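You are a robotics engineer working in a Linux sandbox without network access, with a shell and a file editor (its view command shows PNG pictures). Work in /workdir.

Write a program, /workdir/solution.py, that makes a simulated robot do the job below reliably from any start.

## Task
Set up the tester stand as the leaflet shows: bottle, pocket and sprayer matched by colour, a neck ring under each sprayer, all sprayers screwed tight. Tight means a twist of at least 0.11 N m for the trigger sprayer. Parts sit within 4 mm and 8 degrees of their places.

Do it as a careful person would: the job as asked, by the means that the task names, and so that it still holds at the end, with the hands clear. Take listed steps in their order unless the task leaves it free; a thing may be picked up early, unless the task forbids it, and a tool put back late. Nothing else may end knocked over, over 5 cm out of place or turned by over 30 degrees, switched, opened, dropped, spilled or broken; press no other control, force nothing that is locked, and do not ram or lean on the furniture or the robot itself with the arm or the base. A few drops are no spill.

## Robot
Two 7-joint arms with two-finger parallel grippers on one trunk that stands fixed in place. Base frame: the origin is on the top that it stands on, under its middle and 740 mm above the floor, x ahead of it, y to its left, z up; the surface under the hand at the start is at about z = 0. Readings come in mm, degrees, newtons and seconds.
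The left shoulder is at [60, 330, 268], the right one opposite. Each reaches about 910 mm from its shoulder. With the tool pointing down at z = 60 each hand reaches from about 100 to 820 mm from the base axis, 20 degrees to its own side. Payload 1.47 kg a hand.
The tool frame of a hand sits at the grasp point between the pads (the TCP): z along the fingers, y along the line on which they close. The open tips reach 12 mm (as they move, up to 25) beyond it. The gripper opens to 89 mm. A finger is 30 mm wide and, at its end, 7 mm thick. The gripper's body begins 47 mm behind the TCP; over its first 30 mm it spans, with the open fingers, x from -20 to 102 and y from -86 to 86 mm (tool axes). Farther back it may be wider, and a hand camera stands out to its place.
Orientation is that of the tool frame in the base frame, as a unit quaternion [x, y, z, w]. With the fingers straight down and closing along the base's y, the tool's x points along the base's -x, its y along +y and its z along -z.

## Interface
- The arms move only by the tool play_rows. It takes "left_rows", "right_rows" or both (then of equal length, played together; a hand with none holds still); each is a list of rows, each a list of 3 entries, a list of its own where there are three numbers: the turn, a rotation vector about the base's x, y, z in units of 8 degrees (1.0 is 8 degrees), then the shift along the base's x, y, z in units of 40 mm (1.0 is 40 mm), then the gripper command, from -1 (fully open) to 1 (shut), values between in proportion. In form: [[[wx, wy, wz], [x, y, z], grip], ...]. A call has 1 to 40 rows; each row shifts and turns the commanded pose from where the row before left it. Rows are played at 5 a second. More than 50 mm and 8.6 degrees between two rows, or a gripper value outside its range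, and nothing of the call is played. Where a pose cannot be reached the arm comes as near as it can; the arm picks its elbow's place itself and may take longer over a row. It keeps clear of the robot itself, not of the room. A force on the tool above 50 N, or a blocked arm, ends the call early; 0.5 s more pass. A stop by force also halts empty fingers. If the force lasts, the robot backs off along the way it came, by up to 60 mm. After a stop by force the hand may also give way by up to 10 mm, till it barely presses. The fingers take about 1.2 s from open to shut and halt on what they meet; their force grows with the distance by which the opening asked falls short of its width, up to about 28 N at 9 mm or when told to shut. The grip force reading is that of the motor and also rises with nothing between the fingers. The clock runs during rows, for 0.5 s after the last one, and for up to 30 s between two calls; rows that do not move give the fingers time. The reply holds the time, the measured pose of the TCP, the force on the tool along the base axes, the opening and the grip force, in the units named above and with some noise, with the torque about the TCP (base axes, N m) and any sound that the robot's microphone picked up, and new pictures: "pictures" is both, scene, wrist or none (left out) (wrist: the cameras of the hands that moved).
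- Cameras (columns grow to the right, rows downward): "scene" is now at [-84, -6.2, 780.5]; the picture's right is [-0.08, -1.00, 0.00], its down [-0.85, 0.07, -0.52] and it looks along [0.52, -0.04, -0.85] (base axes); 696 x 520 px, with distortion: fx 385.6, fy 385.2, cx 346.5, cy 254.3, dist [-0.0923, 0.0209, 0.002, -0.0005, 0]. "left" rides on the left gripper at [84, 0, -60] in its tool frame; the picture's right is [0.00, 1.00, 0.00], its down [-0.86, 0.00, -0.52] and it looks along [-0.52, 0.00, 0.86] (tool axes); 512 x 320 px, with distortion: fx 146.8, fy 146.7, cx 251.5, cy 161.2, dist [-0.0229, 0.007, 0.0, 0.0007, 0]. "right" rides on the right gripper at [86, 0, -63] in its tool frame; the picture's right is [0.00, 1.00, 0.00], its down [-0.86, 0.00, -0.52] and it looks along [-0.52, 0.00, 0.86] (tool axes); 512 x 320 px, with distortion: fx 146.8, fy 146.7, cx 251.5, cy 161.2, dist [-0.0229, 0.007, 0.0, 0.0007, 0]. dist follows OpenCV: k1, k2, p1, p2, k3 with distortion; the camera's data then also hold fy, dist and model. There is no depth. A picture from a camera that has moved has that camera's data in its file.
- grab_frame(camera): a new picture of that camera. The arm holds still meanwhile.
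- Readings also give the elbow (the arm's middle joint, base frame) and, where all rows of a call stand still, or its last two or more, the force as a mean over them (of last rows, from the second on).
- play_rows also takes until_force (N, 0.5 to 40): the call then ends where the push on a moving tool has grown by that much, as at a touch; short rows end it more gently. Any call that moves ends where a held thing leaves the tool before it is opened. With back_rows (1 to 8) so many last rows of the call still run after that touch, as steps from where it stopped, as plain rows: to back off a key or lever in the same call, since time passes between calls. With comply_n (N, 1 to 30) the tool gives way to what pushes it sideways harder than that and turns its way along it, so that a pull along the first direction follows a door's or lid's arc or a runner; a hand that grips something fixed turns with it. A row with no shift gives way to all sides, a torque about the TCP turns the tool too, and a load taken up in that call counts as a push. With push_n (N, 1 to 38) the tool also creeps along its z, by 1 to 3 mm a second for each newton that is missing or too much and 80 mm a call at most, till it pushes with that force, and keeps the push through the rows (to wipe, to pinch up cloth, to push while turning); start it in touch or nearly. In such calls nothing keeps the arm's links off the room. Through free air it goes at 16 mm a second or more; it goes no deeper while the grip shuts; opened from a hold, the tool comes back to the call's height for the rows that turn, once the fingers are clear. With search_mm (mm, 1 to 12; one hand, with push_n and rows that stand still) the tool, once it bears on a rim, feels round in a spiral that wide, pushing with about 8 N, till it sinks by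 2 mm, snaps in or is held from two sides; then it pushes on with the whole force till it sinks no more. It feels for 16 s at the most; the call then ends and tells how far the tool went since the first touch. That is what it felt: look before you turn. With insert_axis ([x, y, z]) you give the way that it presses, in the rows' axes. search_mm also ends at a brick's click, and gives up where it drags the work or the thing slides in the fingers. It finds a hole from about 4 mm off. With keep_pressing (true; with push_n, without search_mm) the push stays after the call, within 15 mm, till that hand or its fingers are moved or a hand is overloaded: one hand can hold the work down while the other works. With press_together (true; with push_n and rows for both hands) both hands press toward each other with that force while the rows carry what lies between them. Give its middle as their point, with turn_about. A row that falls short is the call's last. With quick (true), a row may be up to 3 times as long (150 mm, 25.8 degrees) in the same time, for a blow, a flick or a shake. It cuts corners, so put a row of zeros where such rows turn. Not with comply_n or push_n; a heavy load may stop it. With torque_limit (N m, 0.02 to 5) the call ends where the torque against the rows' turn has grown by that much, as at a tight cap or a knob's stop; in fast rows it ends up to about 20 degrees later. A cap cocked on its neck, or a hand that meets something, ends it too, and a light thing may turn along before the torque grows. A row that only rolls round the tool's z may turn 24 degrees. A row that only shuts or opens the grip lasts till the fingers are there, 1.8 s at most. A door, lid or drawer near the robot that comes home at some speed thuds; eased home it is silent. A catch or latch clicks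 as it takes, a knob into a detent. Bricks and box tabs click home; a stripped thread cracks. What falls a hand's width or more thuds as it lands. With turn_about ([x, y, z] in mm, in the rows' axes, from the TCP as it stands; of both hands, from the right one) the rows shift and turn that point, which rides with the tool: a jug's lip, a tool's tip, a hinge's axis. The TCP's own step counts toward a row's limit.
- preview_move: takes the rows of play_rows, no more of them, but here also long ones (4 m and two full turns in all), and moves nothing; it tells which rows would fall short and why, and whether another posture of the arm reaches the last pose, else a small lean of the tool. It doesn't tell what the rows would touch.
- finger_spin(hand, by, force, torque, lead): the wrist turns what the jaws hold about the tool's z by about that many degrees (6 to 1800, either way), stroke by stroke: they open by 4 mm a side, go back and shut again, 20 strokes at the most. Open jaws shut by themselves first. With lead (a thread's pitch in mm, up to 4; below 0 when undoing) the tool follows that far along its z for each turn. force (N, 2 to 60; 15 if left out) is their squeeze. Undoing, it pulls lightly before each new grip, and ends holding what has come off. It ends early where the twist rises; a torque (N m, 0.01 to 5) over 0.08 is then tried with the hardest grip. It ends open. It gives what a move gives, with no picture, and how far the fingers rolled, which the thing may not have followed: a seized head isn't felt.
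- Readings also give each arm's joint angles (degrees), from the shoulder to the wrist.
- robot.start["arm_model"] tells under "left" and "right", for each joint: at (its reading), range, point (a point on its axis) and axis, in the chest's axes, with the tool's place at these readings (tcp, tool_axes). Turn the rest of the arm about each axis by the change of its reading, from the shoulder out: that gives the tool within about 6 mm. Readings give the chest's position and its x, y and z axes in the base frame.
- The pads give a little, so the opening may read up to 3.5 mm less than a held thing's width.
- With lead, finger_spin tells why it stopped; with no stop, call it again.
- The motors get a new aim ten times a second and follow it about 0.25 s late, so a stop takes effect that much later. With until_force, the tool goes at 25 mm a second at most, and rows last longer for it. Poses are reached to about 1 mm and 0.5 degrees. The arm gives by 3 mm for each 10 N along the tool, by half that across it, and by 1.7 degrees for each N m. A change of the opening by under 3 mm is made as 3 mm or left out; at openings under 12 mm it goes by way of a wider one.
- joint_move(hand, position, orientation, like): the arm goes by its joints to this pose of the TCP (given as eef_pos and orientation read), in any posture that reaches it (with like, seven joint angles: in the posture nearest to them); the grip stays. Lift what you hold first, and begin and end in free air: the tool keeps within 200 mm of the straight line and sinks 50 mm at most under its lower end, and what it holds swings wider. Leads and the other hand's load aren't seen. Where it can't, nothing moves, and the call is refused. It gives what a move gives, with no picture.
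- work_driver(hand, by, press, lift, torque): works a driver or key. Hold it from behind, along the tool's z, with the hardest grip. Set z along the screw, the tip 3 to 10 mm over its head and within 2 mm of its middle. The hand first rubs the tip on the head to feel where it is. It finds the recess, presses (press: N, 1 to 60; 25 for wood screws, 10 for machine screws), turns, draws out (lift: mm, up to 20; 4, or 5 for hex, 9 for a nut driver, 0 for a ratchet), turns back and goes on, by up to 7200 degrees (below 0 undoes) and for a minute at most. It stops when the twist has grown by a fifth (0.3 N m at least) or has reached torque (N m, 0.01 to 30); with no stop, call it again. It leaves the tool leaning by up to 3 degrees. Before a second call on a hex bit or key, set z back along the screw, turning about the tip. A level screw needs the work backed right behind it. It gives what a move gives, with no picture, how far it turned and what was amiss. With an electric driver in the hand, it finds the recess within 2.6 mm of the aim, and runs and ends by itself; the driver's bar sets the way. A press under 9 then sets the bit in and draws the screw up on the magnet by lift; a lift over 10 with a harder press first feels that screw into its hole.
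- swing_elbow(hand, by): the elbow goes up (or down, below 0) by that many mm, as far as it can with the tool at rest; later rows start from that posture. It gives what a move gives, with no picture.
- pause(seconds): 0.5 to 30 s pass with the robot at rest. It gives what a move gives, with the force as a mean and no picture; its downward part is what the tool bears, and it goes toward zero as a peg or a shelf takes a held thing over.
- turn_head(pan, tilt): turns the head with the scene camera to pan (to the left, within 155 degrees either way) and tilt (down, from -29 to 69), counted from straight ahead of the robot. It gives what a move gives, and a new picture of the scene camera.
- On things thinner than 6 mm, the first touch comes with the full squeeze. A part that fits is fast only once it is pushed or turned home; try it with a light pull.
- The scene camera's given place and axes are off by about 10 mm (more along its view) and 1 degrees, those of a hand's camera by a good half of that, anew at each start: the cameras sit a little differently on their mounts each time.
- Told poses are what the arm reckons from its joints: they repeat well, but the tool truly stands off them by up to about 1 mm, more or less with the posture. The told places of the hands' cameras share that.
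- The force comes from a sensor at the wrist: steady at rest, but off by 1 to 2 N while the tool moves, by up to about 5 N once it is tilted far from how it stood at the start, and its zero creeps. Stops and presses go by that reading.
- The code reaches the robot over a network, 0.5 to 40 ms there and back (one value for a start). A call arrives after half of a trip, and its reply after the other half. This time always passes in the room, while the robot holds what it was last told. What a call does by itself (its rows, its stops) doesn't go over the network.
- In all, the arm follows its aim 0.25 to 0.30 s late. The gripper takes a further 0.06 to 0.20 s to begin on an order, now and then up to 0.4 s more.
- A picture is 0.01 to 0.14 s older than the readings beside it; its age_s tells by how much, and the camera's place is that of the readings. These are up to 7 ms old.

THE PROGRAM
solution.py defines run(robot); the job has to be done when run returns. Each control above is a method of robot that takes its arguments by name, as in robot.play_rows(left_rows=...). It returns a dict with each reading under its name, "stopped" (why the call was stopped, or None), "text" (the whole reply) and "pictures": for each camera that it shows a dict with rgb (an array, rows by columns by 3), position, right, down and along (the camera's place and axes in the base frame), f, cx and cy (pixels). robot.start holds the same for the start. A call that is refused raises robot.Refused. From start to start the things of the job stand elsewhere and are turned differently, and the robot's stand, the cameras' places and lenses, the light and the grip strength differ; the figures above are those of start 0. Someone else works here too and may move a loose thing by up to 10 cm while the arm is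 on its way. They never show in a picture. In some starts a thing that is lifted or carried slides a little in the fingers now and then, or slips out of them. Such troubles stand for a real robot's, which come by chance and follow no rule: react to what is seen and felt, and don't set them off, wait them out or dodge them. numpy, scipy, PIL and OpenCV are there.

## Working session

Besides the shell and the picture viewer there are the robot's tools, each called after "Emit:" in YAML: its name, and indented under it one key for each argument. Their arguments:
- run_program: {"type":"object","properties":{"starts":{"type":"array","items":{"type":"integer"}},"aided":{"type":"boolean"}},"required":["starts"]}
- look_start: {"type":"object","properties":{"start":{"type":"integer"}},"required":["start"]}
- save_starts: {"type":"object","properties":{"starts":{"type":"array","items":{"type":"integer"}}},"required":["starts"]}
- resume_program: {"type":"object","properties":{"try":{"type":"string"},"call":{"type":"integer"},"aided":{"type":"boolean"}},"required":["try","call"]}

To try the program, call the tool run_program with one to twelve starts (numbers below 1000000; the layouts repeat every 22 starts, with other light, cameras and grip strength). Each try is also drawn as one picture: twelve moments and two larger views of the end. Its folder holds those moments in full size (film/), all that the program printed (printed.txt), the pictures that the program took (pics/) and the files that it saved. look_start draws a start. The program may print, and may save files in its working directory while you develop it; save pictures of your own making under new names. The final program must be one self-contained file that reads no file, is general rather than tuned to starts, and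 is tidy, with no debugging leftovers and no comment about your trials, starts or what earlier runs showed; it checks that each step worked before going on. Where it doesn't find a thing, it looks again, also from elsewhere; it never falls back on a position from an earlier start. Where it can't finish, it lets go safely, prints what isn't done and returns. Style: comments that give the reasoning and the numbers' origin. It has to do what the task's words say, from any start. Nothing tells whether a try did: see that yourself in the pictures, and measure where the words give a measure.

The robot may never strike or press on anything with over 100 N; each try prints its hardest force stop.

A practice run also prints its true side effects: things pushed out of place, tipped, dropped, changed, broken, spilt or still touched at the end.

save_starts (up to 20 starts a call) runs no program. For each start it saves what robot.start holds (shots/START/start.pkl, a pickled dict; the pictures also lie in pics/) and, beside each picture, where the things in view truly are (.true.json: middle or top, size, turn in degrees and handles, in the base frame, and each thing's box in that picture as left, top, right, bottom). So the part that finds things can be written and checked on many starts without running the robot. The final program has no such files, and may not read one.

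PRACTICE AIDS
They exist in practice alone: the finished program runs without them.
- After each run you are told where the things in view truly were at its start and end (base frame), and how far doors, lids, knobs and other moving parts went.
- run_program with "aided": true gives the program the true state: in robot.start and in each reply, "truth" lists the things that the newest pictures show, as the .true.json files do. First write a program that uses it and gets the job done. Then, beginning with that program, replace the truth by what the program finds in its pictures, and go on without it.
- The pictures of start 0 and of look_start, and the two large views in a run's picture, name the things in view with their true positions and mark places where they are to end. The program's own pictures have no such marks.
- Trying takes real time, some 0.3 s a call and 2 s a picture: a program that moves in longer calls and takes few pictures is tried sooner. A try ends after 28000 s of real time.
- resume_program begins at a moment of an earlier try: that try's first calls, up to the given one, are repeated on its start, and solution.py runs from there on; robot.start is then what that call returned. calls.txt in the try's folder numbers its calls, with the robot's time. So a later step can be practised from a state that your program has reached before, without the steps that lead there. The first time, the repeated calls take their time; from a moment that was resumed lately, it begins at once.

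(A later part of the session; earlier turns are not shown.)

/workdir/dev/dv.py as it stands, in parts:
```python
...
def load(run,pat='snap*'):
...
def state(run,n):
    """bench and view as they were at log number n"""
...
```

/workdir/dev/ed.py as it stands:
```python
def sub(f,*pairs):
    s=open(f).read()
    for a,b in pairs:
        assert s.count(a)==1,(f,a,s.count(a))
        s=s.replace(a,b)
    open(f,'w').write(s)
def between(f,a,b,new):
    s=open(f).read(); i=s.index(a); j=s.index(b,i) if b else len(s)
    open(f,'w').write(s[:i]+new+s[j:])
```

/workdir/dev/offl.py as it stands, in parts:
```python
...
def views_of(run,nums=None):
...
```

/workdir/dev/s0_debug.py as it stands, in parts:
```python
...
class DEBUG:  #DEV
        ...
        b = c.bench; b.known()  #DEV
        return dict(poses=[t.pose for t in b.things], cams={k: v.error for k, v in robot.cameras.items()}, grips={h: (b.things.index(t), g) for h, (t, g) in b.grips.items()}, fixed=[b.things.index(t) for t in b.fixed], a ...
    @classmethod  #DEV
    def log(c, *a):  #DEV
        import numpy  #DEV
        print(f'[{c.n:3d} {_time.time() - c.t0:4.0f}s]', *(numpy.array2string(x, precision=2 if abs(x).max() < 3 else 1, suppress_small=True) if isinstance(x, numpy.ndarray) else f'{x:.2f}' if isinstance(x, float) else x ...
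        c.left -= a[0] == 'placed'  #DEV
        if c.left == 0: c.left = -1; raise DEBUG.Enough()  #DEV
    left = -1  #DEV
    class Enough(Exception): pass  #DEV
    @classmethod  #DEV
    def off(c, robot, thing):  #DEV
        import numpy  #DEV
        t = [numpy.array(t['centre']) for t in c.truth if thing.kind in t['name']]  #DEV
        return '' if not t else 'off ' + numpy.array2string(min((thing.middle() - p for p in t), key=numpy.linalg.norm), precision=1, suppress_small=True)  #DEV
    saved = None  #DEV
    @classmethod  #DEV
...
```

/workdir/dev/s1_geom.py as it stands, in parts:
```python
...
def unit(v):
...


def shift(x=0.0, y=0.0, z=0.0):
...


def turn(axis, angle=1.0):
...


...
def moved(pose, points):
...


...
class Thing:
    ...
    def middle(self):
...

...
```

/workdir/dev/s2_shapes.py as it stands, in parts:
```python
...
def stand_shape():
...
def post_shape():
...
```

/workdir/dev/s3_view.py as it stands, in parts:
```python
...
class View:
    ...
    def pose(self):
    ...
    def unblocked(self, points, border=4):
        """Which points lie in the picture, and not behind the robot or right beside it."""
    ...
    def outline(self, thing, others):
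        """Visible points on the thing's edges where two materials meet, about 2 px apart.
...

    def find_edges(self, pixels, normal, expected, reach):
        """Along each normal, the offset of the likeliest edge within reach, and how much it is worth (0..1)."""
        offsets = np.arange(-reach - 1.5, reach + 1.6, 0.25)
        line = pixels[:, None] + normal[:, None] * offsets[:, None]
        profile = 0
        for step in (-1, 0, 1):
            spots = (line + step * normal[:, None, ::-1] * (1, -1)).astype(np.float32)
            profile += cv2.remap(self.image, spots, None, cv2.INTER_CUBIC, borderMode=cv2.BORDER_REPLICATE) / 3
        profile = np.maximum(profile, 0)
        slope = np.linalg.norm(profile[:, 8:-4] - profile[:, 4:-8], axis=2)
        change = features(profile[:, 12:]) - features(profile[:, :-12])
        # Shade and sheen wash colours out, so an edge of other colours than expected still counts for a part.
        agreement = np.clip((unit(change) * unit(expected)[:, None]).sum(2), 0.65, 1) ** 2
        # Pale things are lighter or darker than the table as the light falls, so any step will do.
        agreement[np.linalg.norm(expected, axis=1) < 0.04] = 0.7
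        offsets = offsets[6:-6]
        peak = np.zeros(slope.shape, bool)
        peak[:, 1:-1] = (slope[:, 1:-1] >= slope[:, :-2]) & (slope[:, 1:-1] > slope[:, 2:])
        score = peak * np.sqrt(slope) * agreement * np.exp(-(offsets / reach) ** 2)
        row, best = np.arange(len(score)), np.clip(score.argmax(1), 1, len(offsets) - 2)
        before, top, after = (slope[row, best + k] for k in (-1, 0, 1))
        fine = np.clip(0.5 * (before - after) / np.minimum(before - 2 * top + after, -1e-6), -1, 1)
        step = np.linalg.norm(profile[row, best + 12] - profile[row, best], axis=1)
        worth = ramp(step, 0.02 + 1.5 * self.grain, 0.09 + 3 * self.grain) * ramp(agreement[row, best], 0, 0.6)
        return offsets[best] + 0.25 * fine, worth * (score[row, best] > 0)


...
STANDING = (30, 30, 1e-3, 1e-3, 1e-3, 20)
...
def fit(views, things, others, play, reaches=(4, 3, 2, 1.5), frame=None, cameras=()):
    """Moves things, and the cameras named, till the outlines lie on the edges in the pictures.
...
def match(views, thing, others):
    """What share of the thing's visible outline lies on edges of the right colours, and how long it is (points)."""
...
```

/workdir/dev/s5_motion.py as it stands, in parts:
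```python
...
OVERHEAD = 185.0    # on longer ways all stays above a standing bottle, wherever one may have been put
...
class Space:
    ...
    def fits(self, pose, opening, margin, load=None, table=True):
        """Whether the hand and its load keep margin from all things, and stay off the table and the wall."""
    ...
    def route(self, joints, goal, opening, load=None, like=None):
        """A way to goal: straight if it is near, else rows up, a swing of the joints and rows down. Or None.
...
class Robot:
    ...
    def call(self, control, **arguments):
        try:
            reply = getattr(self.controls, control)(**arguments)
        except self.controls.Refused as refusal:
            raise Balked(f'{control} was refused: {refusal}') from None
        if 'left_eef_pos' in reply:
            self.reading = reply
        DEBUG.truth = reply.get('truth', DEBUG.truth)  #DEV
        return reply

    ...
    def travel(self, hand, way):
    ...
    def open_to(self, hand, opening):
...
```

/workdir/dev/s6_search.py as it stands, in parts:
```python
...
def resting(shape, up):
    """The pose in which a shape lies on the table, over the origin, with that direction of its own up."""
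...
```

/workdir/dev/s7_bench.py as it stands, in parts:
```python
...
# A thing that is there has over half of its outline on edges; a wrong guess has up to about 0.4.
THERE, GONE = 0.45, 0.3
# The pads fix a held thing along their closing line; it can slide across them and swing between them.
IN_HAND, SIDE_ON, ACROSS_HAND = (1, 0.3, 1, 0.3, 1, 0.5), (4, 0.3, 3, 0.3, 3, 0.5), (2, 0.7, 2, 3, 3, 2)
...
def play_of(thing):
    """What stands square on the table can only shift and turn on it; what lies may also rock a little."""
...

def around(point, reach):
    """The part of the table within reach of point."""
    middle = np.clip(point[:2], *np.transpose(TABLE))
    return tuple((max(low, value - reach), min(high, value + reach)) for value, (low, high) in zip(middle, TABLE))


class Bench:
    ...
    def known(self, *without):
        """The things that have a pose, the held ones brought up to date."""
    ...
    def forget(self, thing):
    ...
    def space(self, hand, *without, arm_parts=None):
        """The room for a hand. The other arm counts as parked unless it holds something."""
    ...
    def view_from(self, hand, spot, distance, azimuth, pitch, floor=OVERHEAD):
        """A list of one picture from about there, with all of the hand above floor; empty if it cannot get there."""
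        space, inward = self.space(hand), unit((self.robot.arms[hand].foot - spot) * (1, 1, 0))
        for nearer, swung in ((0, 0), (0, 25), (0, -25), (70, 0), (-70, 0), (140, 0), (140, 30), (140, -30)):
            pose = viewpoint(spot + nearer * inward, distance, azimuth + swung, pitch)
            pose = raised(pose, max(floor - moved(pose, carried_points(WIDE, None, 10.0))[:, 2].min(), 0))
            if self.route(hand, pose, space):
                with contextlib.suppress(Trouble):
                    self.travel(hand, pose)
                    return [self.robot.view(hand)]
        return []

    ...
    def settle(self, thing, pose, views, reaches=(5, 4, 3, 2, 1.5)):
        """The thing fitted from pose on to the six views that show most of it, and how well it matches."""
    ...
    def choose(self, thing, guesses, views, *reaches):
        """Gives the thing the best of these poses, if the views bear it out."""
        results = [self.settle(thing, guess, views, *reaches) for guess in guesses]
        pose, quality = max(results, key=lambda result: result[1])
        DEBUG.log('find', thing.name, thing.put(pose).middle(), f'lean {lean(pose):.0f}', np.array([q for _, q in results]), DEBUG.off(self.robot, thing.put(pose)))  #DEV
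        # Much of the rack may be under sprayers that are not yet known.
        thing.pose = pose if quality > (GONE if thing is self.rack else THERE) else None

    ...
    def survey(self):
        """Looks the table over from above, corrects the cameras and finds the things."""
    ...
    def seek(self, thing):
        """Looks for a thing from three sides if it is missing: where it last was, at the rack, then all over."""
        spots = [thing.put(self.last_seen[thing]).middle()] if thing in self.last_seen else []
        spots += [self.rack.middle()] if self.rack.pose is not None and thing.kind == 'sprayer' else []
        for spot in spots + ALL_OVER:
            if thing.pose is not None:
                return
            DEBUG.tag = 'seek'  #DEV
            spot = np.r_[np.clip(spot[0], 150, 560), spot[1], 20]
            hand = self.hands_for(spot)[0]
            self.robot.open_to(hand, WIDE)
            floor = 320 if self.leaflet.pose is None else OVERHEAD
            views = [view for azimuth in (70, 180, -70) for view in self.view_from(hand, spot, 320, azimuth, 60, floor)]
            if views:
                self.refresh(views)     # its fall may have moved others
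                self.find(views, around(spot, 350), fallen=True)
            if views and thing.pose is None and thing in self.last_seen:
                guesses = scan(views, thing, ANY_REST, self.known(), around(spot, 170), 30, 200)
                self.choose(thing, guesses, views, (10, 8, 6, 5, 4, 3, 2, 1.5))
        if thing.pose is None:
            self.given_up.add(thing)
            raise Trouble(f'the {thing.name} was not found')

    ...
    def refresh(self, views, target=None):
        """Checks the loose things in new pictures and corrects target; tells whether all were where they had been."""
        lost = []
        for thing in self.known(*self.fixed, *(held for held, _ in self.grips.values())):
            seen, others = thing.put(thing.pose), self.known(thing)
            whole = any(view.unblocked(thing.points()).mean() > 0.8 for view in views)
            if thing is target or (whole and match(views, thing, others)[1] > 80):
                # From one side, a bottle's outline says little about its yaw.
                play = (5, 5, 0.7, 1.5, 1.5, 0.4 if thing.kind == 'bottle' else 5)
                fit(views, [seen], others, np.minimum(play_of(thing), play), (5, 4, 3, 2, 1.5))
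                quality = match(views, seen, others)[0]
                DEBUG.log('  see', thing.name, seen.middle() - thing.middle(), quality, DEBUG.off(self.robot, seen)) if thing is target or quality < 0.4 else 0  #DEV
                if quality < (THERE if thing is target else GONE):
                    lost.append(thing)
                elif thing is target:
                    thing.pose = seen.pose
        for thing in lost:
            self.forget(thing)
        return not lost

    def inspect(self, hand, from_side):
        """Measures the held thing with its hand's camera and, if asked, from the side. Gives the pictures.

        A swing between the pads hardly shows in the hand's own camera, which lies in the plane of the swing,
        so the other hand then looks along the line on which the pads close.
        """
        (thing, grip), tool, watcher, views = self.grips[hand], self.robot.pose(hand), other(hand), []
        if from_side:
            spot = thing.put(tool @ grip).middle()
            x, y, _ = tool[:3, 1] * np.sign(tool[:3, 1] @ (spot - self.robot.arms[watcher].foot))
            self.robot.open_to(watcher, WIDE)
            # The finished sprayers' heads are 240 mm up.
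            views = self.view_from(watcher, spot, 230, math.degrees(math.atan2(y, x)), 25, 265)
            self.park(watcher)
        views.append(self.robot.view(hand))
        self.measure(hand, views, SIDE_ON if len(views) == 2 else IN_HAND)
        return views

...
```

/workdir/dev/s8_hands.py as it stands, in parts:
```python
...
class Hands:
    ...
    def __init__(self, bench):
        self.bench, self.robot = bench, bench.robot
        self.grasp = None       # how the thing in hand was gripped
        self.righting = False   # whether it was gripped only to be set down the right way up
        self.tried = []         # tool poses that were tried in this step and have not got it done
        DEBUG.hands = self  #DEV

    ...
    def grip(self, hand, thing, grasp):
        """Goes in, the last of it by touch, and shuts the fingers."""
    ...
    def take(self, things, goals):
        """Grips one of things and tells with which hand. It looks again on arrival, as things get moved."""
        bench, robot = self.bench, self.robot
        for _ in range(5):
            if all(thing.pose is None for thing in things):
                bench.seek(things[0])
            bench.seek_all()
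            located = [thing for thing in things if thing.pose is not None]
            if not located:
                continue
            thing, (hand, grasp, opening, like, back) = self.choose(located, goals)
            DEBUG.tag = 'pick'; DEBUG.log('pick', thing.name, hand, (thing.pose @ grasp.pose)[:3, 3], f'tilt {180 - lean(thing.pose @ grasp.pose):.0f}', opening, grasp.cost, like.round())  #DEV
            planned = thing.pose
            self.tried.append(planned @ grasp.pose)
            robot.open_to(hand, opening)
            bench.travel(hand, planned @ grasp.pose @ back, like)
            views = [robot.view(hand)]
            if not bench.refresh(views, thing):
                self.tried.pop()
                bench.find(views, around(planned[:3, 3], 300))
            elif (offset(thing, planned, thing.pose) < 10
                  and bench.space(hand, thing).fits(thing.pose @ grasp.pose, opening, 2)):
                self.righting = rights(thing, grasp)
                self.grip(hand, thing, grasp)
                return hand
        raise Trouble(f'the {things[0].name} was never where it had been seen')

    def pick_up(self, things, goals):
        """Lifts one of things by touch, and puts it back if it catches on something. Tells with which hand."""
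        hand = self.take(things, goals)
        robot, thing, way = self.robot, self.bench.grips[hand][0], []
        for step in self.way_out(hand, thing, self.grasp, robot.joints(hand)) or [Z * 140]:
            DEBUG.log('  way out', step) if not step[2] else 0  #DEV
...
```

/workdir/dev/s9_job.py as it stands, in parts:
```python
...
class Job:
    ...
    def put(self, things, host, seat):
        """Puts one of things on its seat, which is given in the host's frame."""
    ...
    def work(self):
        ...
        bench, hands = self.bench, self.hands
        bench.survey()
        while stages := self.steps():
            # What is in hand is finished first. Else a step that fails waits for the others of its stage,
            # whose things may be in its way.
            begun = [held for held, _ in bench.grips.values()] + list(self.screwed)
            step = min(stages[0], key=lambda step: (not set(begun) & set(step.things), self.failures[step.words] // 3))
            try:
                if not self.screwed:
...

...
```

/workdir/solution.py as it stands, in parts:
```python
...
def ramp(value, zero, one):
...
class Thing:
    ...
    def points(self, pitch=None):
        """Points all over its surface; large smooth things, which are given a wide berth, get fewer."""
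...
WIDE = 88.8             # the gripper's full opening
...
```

```bash
cd /workdir/dev; export OMP_NUM_THREADS=1; mkdir -p old/v8; cp s*.py old/v8/; python - <<'E'
from ed import *
sub('s3_view.py',
('''        offsets = np.arange(-reach - 1.5, reach + 1.6, 0.25)
        line = pixels[:, None] + normal[:, None] * offsets[:, None]
        profile = 0
        for step in (-1, 0, 1):
            spots = (line + step * normal[:, None, ::-1] * (1, -1)).astype(np.float32)
            profile += cv2.remap(self.image, spots, None, cv2.INTER_CUBIC, borderMode=cv2.BORDER_REPLICATE) / 3
        profile = np.maximum(profile, 0)
''','''        offsets = np.arange(-reach - 1.5, reach + 1.6, 0.25)
        profile = self.profiles(pixels, normal, offsets)
'''),
('''        step = np.linalg.norm(profile[row, best + 12] - profile[row, best], axis=1)
''','''        # A shadow fades slowly, so what goes on changing on both sides of an edge is not counted.
        steps = np.diff(self.profiles(pixels, normal, offsets[best, None] + (-4.5, -1.5, 1.5, 4.5)), axis=1)
        left, step, right = np.maximum((steps * unit(steps[:, 1:2])).sum(2), 0).T
        step -= np.sqrt(left * right) * DEBUG.soft  #DEV
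'''),
('''    def find_edges(self''','''    def profiles(self, pixels, normal, offsets):
        """The colours at offsets along each normal, averaged over 3 px along the edge."""
        line, profile = pixels[:, None] + normal[:, None] * offsets[..., None], 0
        for step in (-1, 0, 1):
            spots = (line + step * normal[:, None, ::-1] * (1, -1)).astype(np.float32)
            profile += cv2.remap(self.image, spots, None, cv2.INTER_CUBIC, borderMode=cv2.BORDER_REPLICATE) / 3
        return np.maximum(profile, 0)

    def find_edges(self'''))
sub('s0_debug.py',("    left = -1  #DEV","    left = -1; soft = 1  #DEV"))
E
python - <<'E'
from offl import *
V=views_of('037_start23'); L=[v for v in V if v.cam=='left']; R=[v for v in V if v.cam=='right']
st=Thing('stand',stand_shape(),shift(400,-50,0))
S=[v for v in V if 10<v.n<80 and v.cam!='scene']
fit(S,[st],[],STANDING,(8,6,4,3,2,1.5),cameras=[L[0].camera,R[0].camera])
post=Thing('post',post_shape()); rest=resting(post.shape,X)
t=post.put(shift(220.4,15.3)@turn(Z,98.4)@rest)
for soft in (0,1):
    DEBUG.soft=soft
    six=sorted(S[:10],key=lambda v:-len(v.outline(t,[st])[0]))[:6]
    for views in [six]+[[v] for v in L[-9:-3]]:
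        res=[]
        for s in (-16,-8,0,8,16):
            u=t.put(shift(s)@t.pose); fit(views,[u],[st],STANDING,(5,4,3,2,1.5)); res.append('%.0f>%.0f/%.2f'%(s,(u.middle()-t.middle())[0],match(views,u,[st])[0]))
        print(soft,len(views),*res)
E
ls /workdir/runs | tr '\n' ' '
```

```text
0 6 -16>-13/0.31 -8>0/0.71 0>0/0.72 8>7/0.56 16>16/0.65
0 1 -16>-18/0.33 -8>-3/0.47 0>-0/0.65 8>6/0.52 16>16/0.70
0 1 -16>-18/0.36 -8>-4/0.39 0>-0/0.64 8>7/0.45 16>16/0.68
0 1 -16>-19/0.39 -8>-3/0.51 0>-1/0.65 8>8/0.53 16>15/0.71
0 1 -16>-19/0.36 -8>-6/0.31 0>1/0.55 8>7/0.42 16>16/0.69
0 1 -16>-18/0.31 -8>-1/0.60 0>-1/0.60 8>7/0.52 16>16/0.75
0 1 -16>-17/0.35 -8>-6/0.17 0>1/0.75 8>5/0.43 16>16/0.76
1 6 -16>-23/0.28 -8>0/0.70 0>0/0.70 8>7/0.47 16>16/0.52
1 1 -16>-18/0.30 -8>-0/0.65 0>-0/0.65 8>2/0.51 16>16/0.45
1 1 -16>-18/0.34 -8>-0/0.63 0>-0/0.63 8>6/0.38 16>16/0.42
1 1 -16>-19/0.37 -8>-1/0.65 0>-1/0.67 8>8/0.35 16>15/0.47
1 1 -16>-19/0.34 -8>0/0.61 0>1/0.54 8>5/0.39 16>16/0.44
1 1 -16>-18/0.30 -8>-1/0.61 0>-1/0.60 8>8/0.29 16>16/0.45
1 1 -16>-18/0.34 -8>1/0.75 0>1/0.75 8>5/0.31 16>16/0.51
003_start2 004_start0 005_start20 006_start20 007_start20 008_start20 009_start20 010_start20 011_start0 011_start11 012_start0 012_start11 012_start12 012_start15 012_start2 012_start4 012_start6 012_start9 013_start0 013_start4 014_start0 014_start4 014_start6 014_start9 015_start0 016_start0 017_start1 017_start2 017_start4 017_start6 018_start10 018_start3 018_start6 018_start7 019_start7 020_start7 021_start3 021_start4 021_start5 021_start8 022_start3 023_start3 024_start0 024_start10 024_start3 024_start7 025_start3 026_start3 027_start11 027_start12 027_start13 027_start9 028_start14 028_start15 028_start16 028_start17 029_start16 030_start16 030_start18 030_start19 030_start20 031_start16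 032_start11 033_start16 034_start11 034_start18 034_start19 034_start21 035_start11 036_start22 036_start25 036_start33 036_start38 037_start23 037_start24 
```

```bash
cd /workdir/dev; export OMP_NUM_THREADS=1; cat > reg.py <<'E'
from dv import *
import sys
out=[]
for run in sys.argv[2:]:
    log=open(f'/workdir/runs/{run}/log.txt').read().split('\n')
    for l in log:
        m=re.match(r'\[\s*(\d+)\s+\d+s\]\s+(see|held) ([a-z ]+?) \[(.*)',l)
        if not m: continue
        n,what,name=int(m.group(1)),m.group(2),m.group(3)
        try: r,b,v=state(run,n)
        except Exception as e: continue
        if v.cam=='scene': continue
        if what=='held':
            if not b.grips: continue
            t=next(iter(b.grips.values()))[0]; b.known(); play=IN_HAND
        else:
            if not glob.glob(f'/workdir/runs/{run}/snap{n-1:03d}*pick*'): continue
            c=[t for t in b.known(*b.fixed) if t.name==name]
            if not c: continue
            t=min(c,key=lambda t:np.linalg.norm(t.middle()-moved(r.pose(v.cam),Z*80)))
            if np.linalg.norm(t.middle()-moved(r.pose(v.cam),Z*80))>130: continue
            play=np.minimum(play_of(t),(5,5,.7,1.5,1.5,.4 if t.kind=='bottle' else 5))
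        res=[]
        for soft in (0,1):
            DEBUG.soft=soft; u=t.put(t.pose); fit([v],[u],b.known(t),play,(5,4,3,2,1.5) if what=='see' else (3,2,1.5,1.5),frame=None if what=='see' else r.pose(v.cam)@shift(z=10))
            tr=[np.array(x['centre']) for x in DEBUG.truth if t.kind in x['name']]
            res+=[match([v],u,b.known(t))[0],min((np.linalg.norm(u.middle()-p) for p in tr),default=np.nan)]
        out.append((run,n,what,t.name,*res))
pickle.dump(out,open(sys.argv[1],'wb'))
E
(python reg.py /tmp/r1.pkl 027_start12 027_start13 027_start9 028_start14 028_start15 028_start17 030_start20 021_start5 021_start8 024_start7 & python reg.py /tmp/r2.pkl 034_start11 034_start18 034_start19 034_start21 036_start22 036_start25 036_start33 036_start38 024_start10 ; wait) 2>&1 | tail; python - <<'E'
import pickle,numpy as np,collections
np.set_printoptions(precision=2,suppress=True,linewidth=160)
R=pickle.load(open('/tmp/r1.pkl','rb'))+pickle.load(open('/tmp/r2.pkl','rb'))
g=collections.defaultdict(list)
for r in R: g[r[2],('white ' if 'white' in r[3] else '')+r[3].split()[-1]].append(r[4:])
for k in sorted(g):
    a=np.array(g[k]); a=a[a[:,0]>0.3]; print(k,len(a),'old',np.percentile(a[:,0],[0,10,50]),'new',np.percentile(a[:,2],[0,10,50]),'err',np.nanmedian(a[:,[1,3]],0),np.nanpercentile(a[:,[1,3]],90,axis=0))
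for r in R:
    if r[2]=='see' and r[4]>0.4 and r[6]<0.5: print(r[:4],np.array(r[4:]))
E
```

```text
('held', 'bottle') 65 old [0.37 0.53 0.65] new [0.35 0.5  0.63] err [0.93 0.93] [2.02 2.02]
('held', 'post') 44 old [0.39 0.62 0.69] new [0.34 0.61 0.68] err [1.05 1.06] [2.47 2.47]
('held', 'ring') 76 old [0.51 0.6  0.68] new [0.5  0.6  0.68] err [0.85 0.85] [1.75 1.75]
('held', 'sign') 20 old [0.6  0.71 0.79] new [0.58 0.71 0.79] err [0.75 0.79] [4. 4.]
('held', 'sprayer') 84 old [0.3  0.55 0.69] new [0.29 0.52 0.69] err [1.25 1.23] [2.77 2.75]
('held', 'white bottle') 20 old [0.47 0.62 0.74] new [0.47 0.61 0.73] err [1.   1.02] [1.86 1.85]
('held', 'white sprayer') 25 old [0.39 0.47 0.67] new [0.38 0.46 0.67] err [1.22 1.21] [2.7  2.73]
('see', 'bottle') 62 old [0.48 0.66 0.72] new [0.47 0.65 0.71] err [0.85 0.88] [1.44 1.48]
('see', 'post') 21 old [0.45 0.55 0.65] new [0.44 0.54 0.63] err [1.22 1.11] [2.55 2.13]
('see', 'ring') 79 old [0.5  0.61 0.73] new [0.5  0.61 0.72] err [0.77 0.77] [1.22 1.22]
('see', 'sign') 18 old [0.75 0.79 0.89] new [0.72 0.75 0.88] err [0.9 0.9] [2.01 1.91]
('see', 'sprayer') 62 old [0.51 0.73 0.81] new [0.44 0.72 0.8 ] err [1.07 1.11] [2.35 2.25]
('see', 'white bottle') 19 old [0.56 0.63 0.71] new [0.55 0.62 0.69] err [0.76 0.74] [1.29 1.34]
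('see', 'white sprayer') 19 old [0.53 0.54 0.7 ] new [0.51 0.52 0.68] err [0.99 1.05] [3.38 3.39]
('027_start9', 61, 'see', 'post') [0.45 0.72 0.44 0.78]
('024_start7', 61, 'see', 'green sprayer') [0.51 3.92 0.44 4.03]
('036_start33', 19, 'see', 'red bottle') [0.48 1.44 0.47 1.66]
```

```bash
cd /workdir/dev; export OMP_NUM_THREADS=1; python - <<'E'
from ed import *
sub('s3_view.py',
('''        left, step, right = np.maximum((steps * unit(steps[:, 1:2])).sum(2), 0).T
        step -= np.sqrt(left * right) * DEBUG.soft  #DEV
        worth = ramp(step, 0.02 + 1.5 * self.grain, 0.09 + 3 * self.grain) * ramp(agreement[row, best], 0, 0.6)
        return offsets[best] + 0.25 * fine, worth * (score[row, best] > 0)
''','''        left, step, right = np.maximum((steps * unit(steps[:, 1:2])).sum(2), 0).T
        worth = ramp(step - np.sqrt(left * right), 0.02 + 1.5 * self.grain, 0.09 + 3 * self.grain)
        return offsets[best] + 0.25 * fine, worth * ramp(agreement[row, best], 0, 0.6) * (score[row, best] > 0)
'''))
sub('s0_debug.py',("    left = -1; soft = 1  #DEV","    left = -1; survey_only = False  #DEV"))
sub('s7_bench.py',
("THERE, GONE = 0.45, 0.3","THERE, GONE = 0.43, 0.29"),
('''def around(point, reach):
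''','''def rivals(thing, pose):
    """The poses that may have been mistaken for pose: a lying post is as grey and as wide as its own shadow."""
    across = np.cross(pose[:3, 2], Z)
    return [shift(*across * way) @ pose for way in (8, -8, 16, -16) if thing.kind == 'post']


def around(point, reach):
'''),
('''        pose, quality = max(results, key=lambda result: result[1])
        DEBUG.log('find\'''','''        best = max(results, key=lambda result: result[1])[0]
        results += [self.settle(thing, rival, views, *reaches) for rival in rivals(thing, best)]
        pose, quality = max(results, key=lambda result: result[1])
        DEBUG.log('find\''''),
('''            seen, others = thing.put(thing.pose), self.known(thing)
            whole = any(view.unblocked(thing.points()).mean() > 0.8 for view in views)
            if thing is target or (whole and match(views, thing, others)[1] > 80):
                # From one side, a bottle's outline says little about its yaw.
                play = (5, 5, 0.7, 1.5, 1.5, 0.4 if thing.kind == 'bottle' else 5)
                fit(views, [seen], others, np.minimum(play_of(thing), play), (5, 4, 3, 2, 1.5))
                quality = match(views, seen, others)[0]
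''','''            others = self.known(thing)
            whole = any(view.unblocked(thing.points()).mean() > 0.8 for view in views)
            if thing is target or (whole and match(views, thing, others)[1] > 80):
                # From one side, a bottle's outline says little about its yaw.
                play = (5, 5, 0.7, 1.5, 1.5, 0.4 if thing.kind == 'bottle' else 5)
                guesses = [thing.put(pose) for pose in [thing.pose, *rivals(thing, thing.pose)]]
                for guess in guesses:
                    fit(views, [guess], others, np.minimum(play_of(thing), play), (5, 4, 3, 2, 1.5))
                seen = max(guesses, key=lambda guess: match(views, guess, others)[0])
                quality = match(views, seen, others)[0]
'''),
('''            if self.route(hand, pose, space):
                with contextlib.suppress(Trouble):
                    self.travel(hand, pose)
                    return [self.robot.view(hand)]
''','''            if space.fits(pose, WIDE, 3) and self.route(hand, pose, space):
                with contextlib.suppress(Trouble):
                    self.travel(hand, pose)
                    if self.robot.asked[hand] < WIDE:       # the fingers get out of the picture
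                        self.robot.open_to(hand, WIDE)
                    return [self.robot.view(hand)]
'''),
('''            self.robot.open_to(hand, WIDE)
            floor = 320 if self.leaflet.pose is None else OVERHEAD
            views = [view for azimuth in (70, 180, -70) for view in self.view_from(hand, spot, 320, azimuth, 60, floor)]
''','''            floor = 320 if self.leaflet.pose is None else OVERHEAD
            swung = self.random.uniform(-45, 45) * (thing in self.given_up)     # a second search is from other sides
            views = [view for azimuth in (70, 180, -70)
                     for view in self.view_from(hand, spot, 320, azimuth + swung, 60, floor)]
'''),
('''            self.robot.open_to(watcher, WIDE)
''',''),
)
sub('s8_hands.py',
('''                self.tried.pop()
''','''                if thing.pose is not None:      # else it may just show badly from here, so this counts as a try
                    self.tried.pop()
'''),
('''                self.grip(hand, thing, grasp)
                return hand
''','''                try:
                    self.grip(hand, thing, grasp)
                    return hand
                except Trouble:
                    self.misses[thing] += 1
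                    if self.misses[thing] % 2 == 0:     # it is not where it seems to be, and is sought anew
                        bench.forget(thing)
                    raise
'''),
('''        DEBUG.hands = self''','''        self.misses = collections.Counter()     # how often the fingers did not get hold of each thing
        DEBUG.hands = self'''))
sub('s9_job.py',
('''        bench.survey()
''','''        bench.survey()
        if DEBUG.survey_only:  #DEV
            DEBUG.truth = self.robot.controls.start['truth'] + DEBUG.seen  #DEV
            for t in bench.things: DEBUG.log('result', t.name, *(['MISSING'] if t.pose is None else [t.middle(), DEBUG.off(self.robot, t)]))  #DEV
            self.robot.call('turn_head', pan=150, tilt=-25)  #DEV
            raise DEBUG.Enough()  #DEV
'''))
sub('s5_motion.py',("        DEBUG.truth = reply.get('truth', DEBUG.truth)  #DEV\n","        DEBUG.truth = reply.get('truth', DEBUG.truth); DEBUG.seen += DEBUG.truth if DEBUG.survey_only else []  #DEV\n"))
sub('s0_debug.py',("survey_only = False","survey_only = False; seen = []"))
E
grep -n "def view_from" -A16 s7_bench.py | head -20; python build.py; echo "DEBUG.survey_only = True" >> ../solution.py
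```

```text
157:    def view_from(self, hand, spot, distance, azimuth, pitch, floor=OVERHEAD):
158-        """A list of one picture from about there, with all of the hand above floor; empty if it cannot get there."""
159-        space, inward = self.space(hand), unit((self.robot.arms[hand].foot - spot) * (1, 1, 0))
160-        for nearer, swung in ((0, 0), (0, 25), (0, -25), (70, 0), (-70, 0), (140, 0), (140, 30), (140, -30)):
161-            pose = viewpoint(spot + nearer * inward, distance, azimuth + swung, pitch)
162-            pose = raised(pose, max(floor - moved(pose, carried_points(WIDE, None, 10.0))[:, 2].min(), 0))
163-            if space.fits(pose, WIDE, 3) and self.route(hand, pose, space):
164-                with contextlib.suppress(Trouble):
165-                    self.travel(hand, pose)
166-                    if self.robot.asked[hand] < WIDE:       # the fingers get out of the picture
167-                        self.robot.open_to(hand, WIDE)
168-                    return [self.robot.view(hand)]
169-        return []
170-
171-    # ------------------------------------------------------------ finding
172-
173-    def settle(self, thing, pose, views, reaches=(5, 4, 3, 2, 1.5)):
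2244 lines
```

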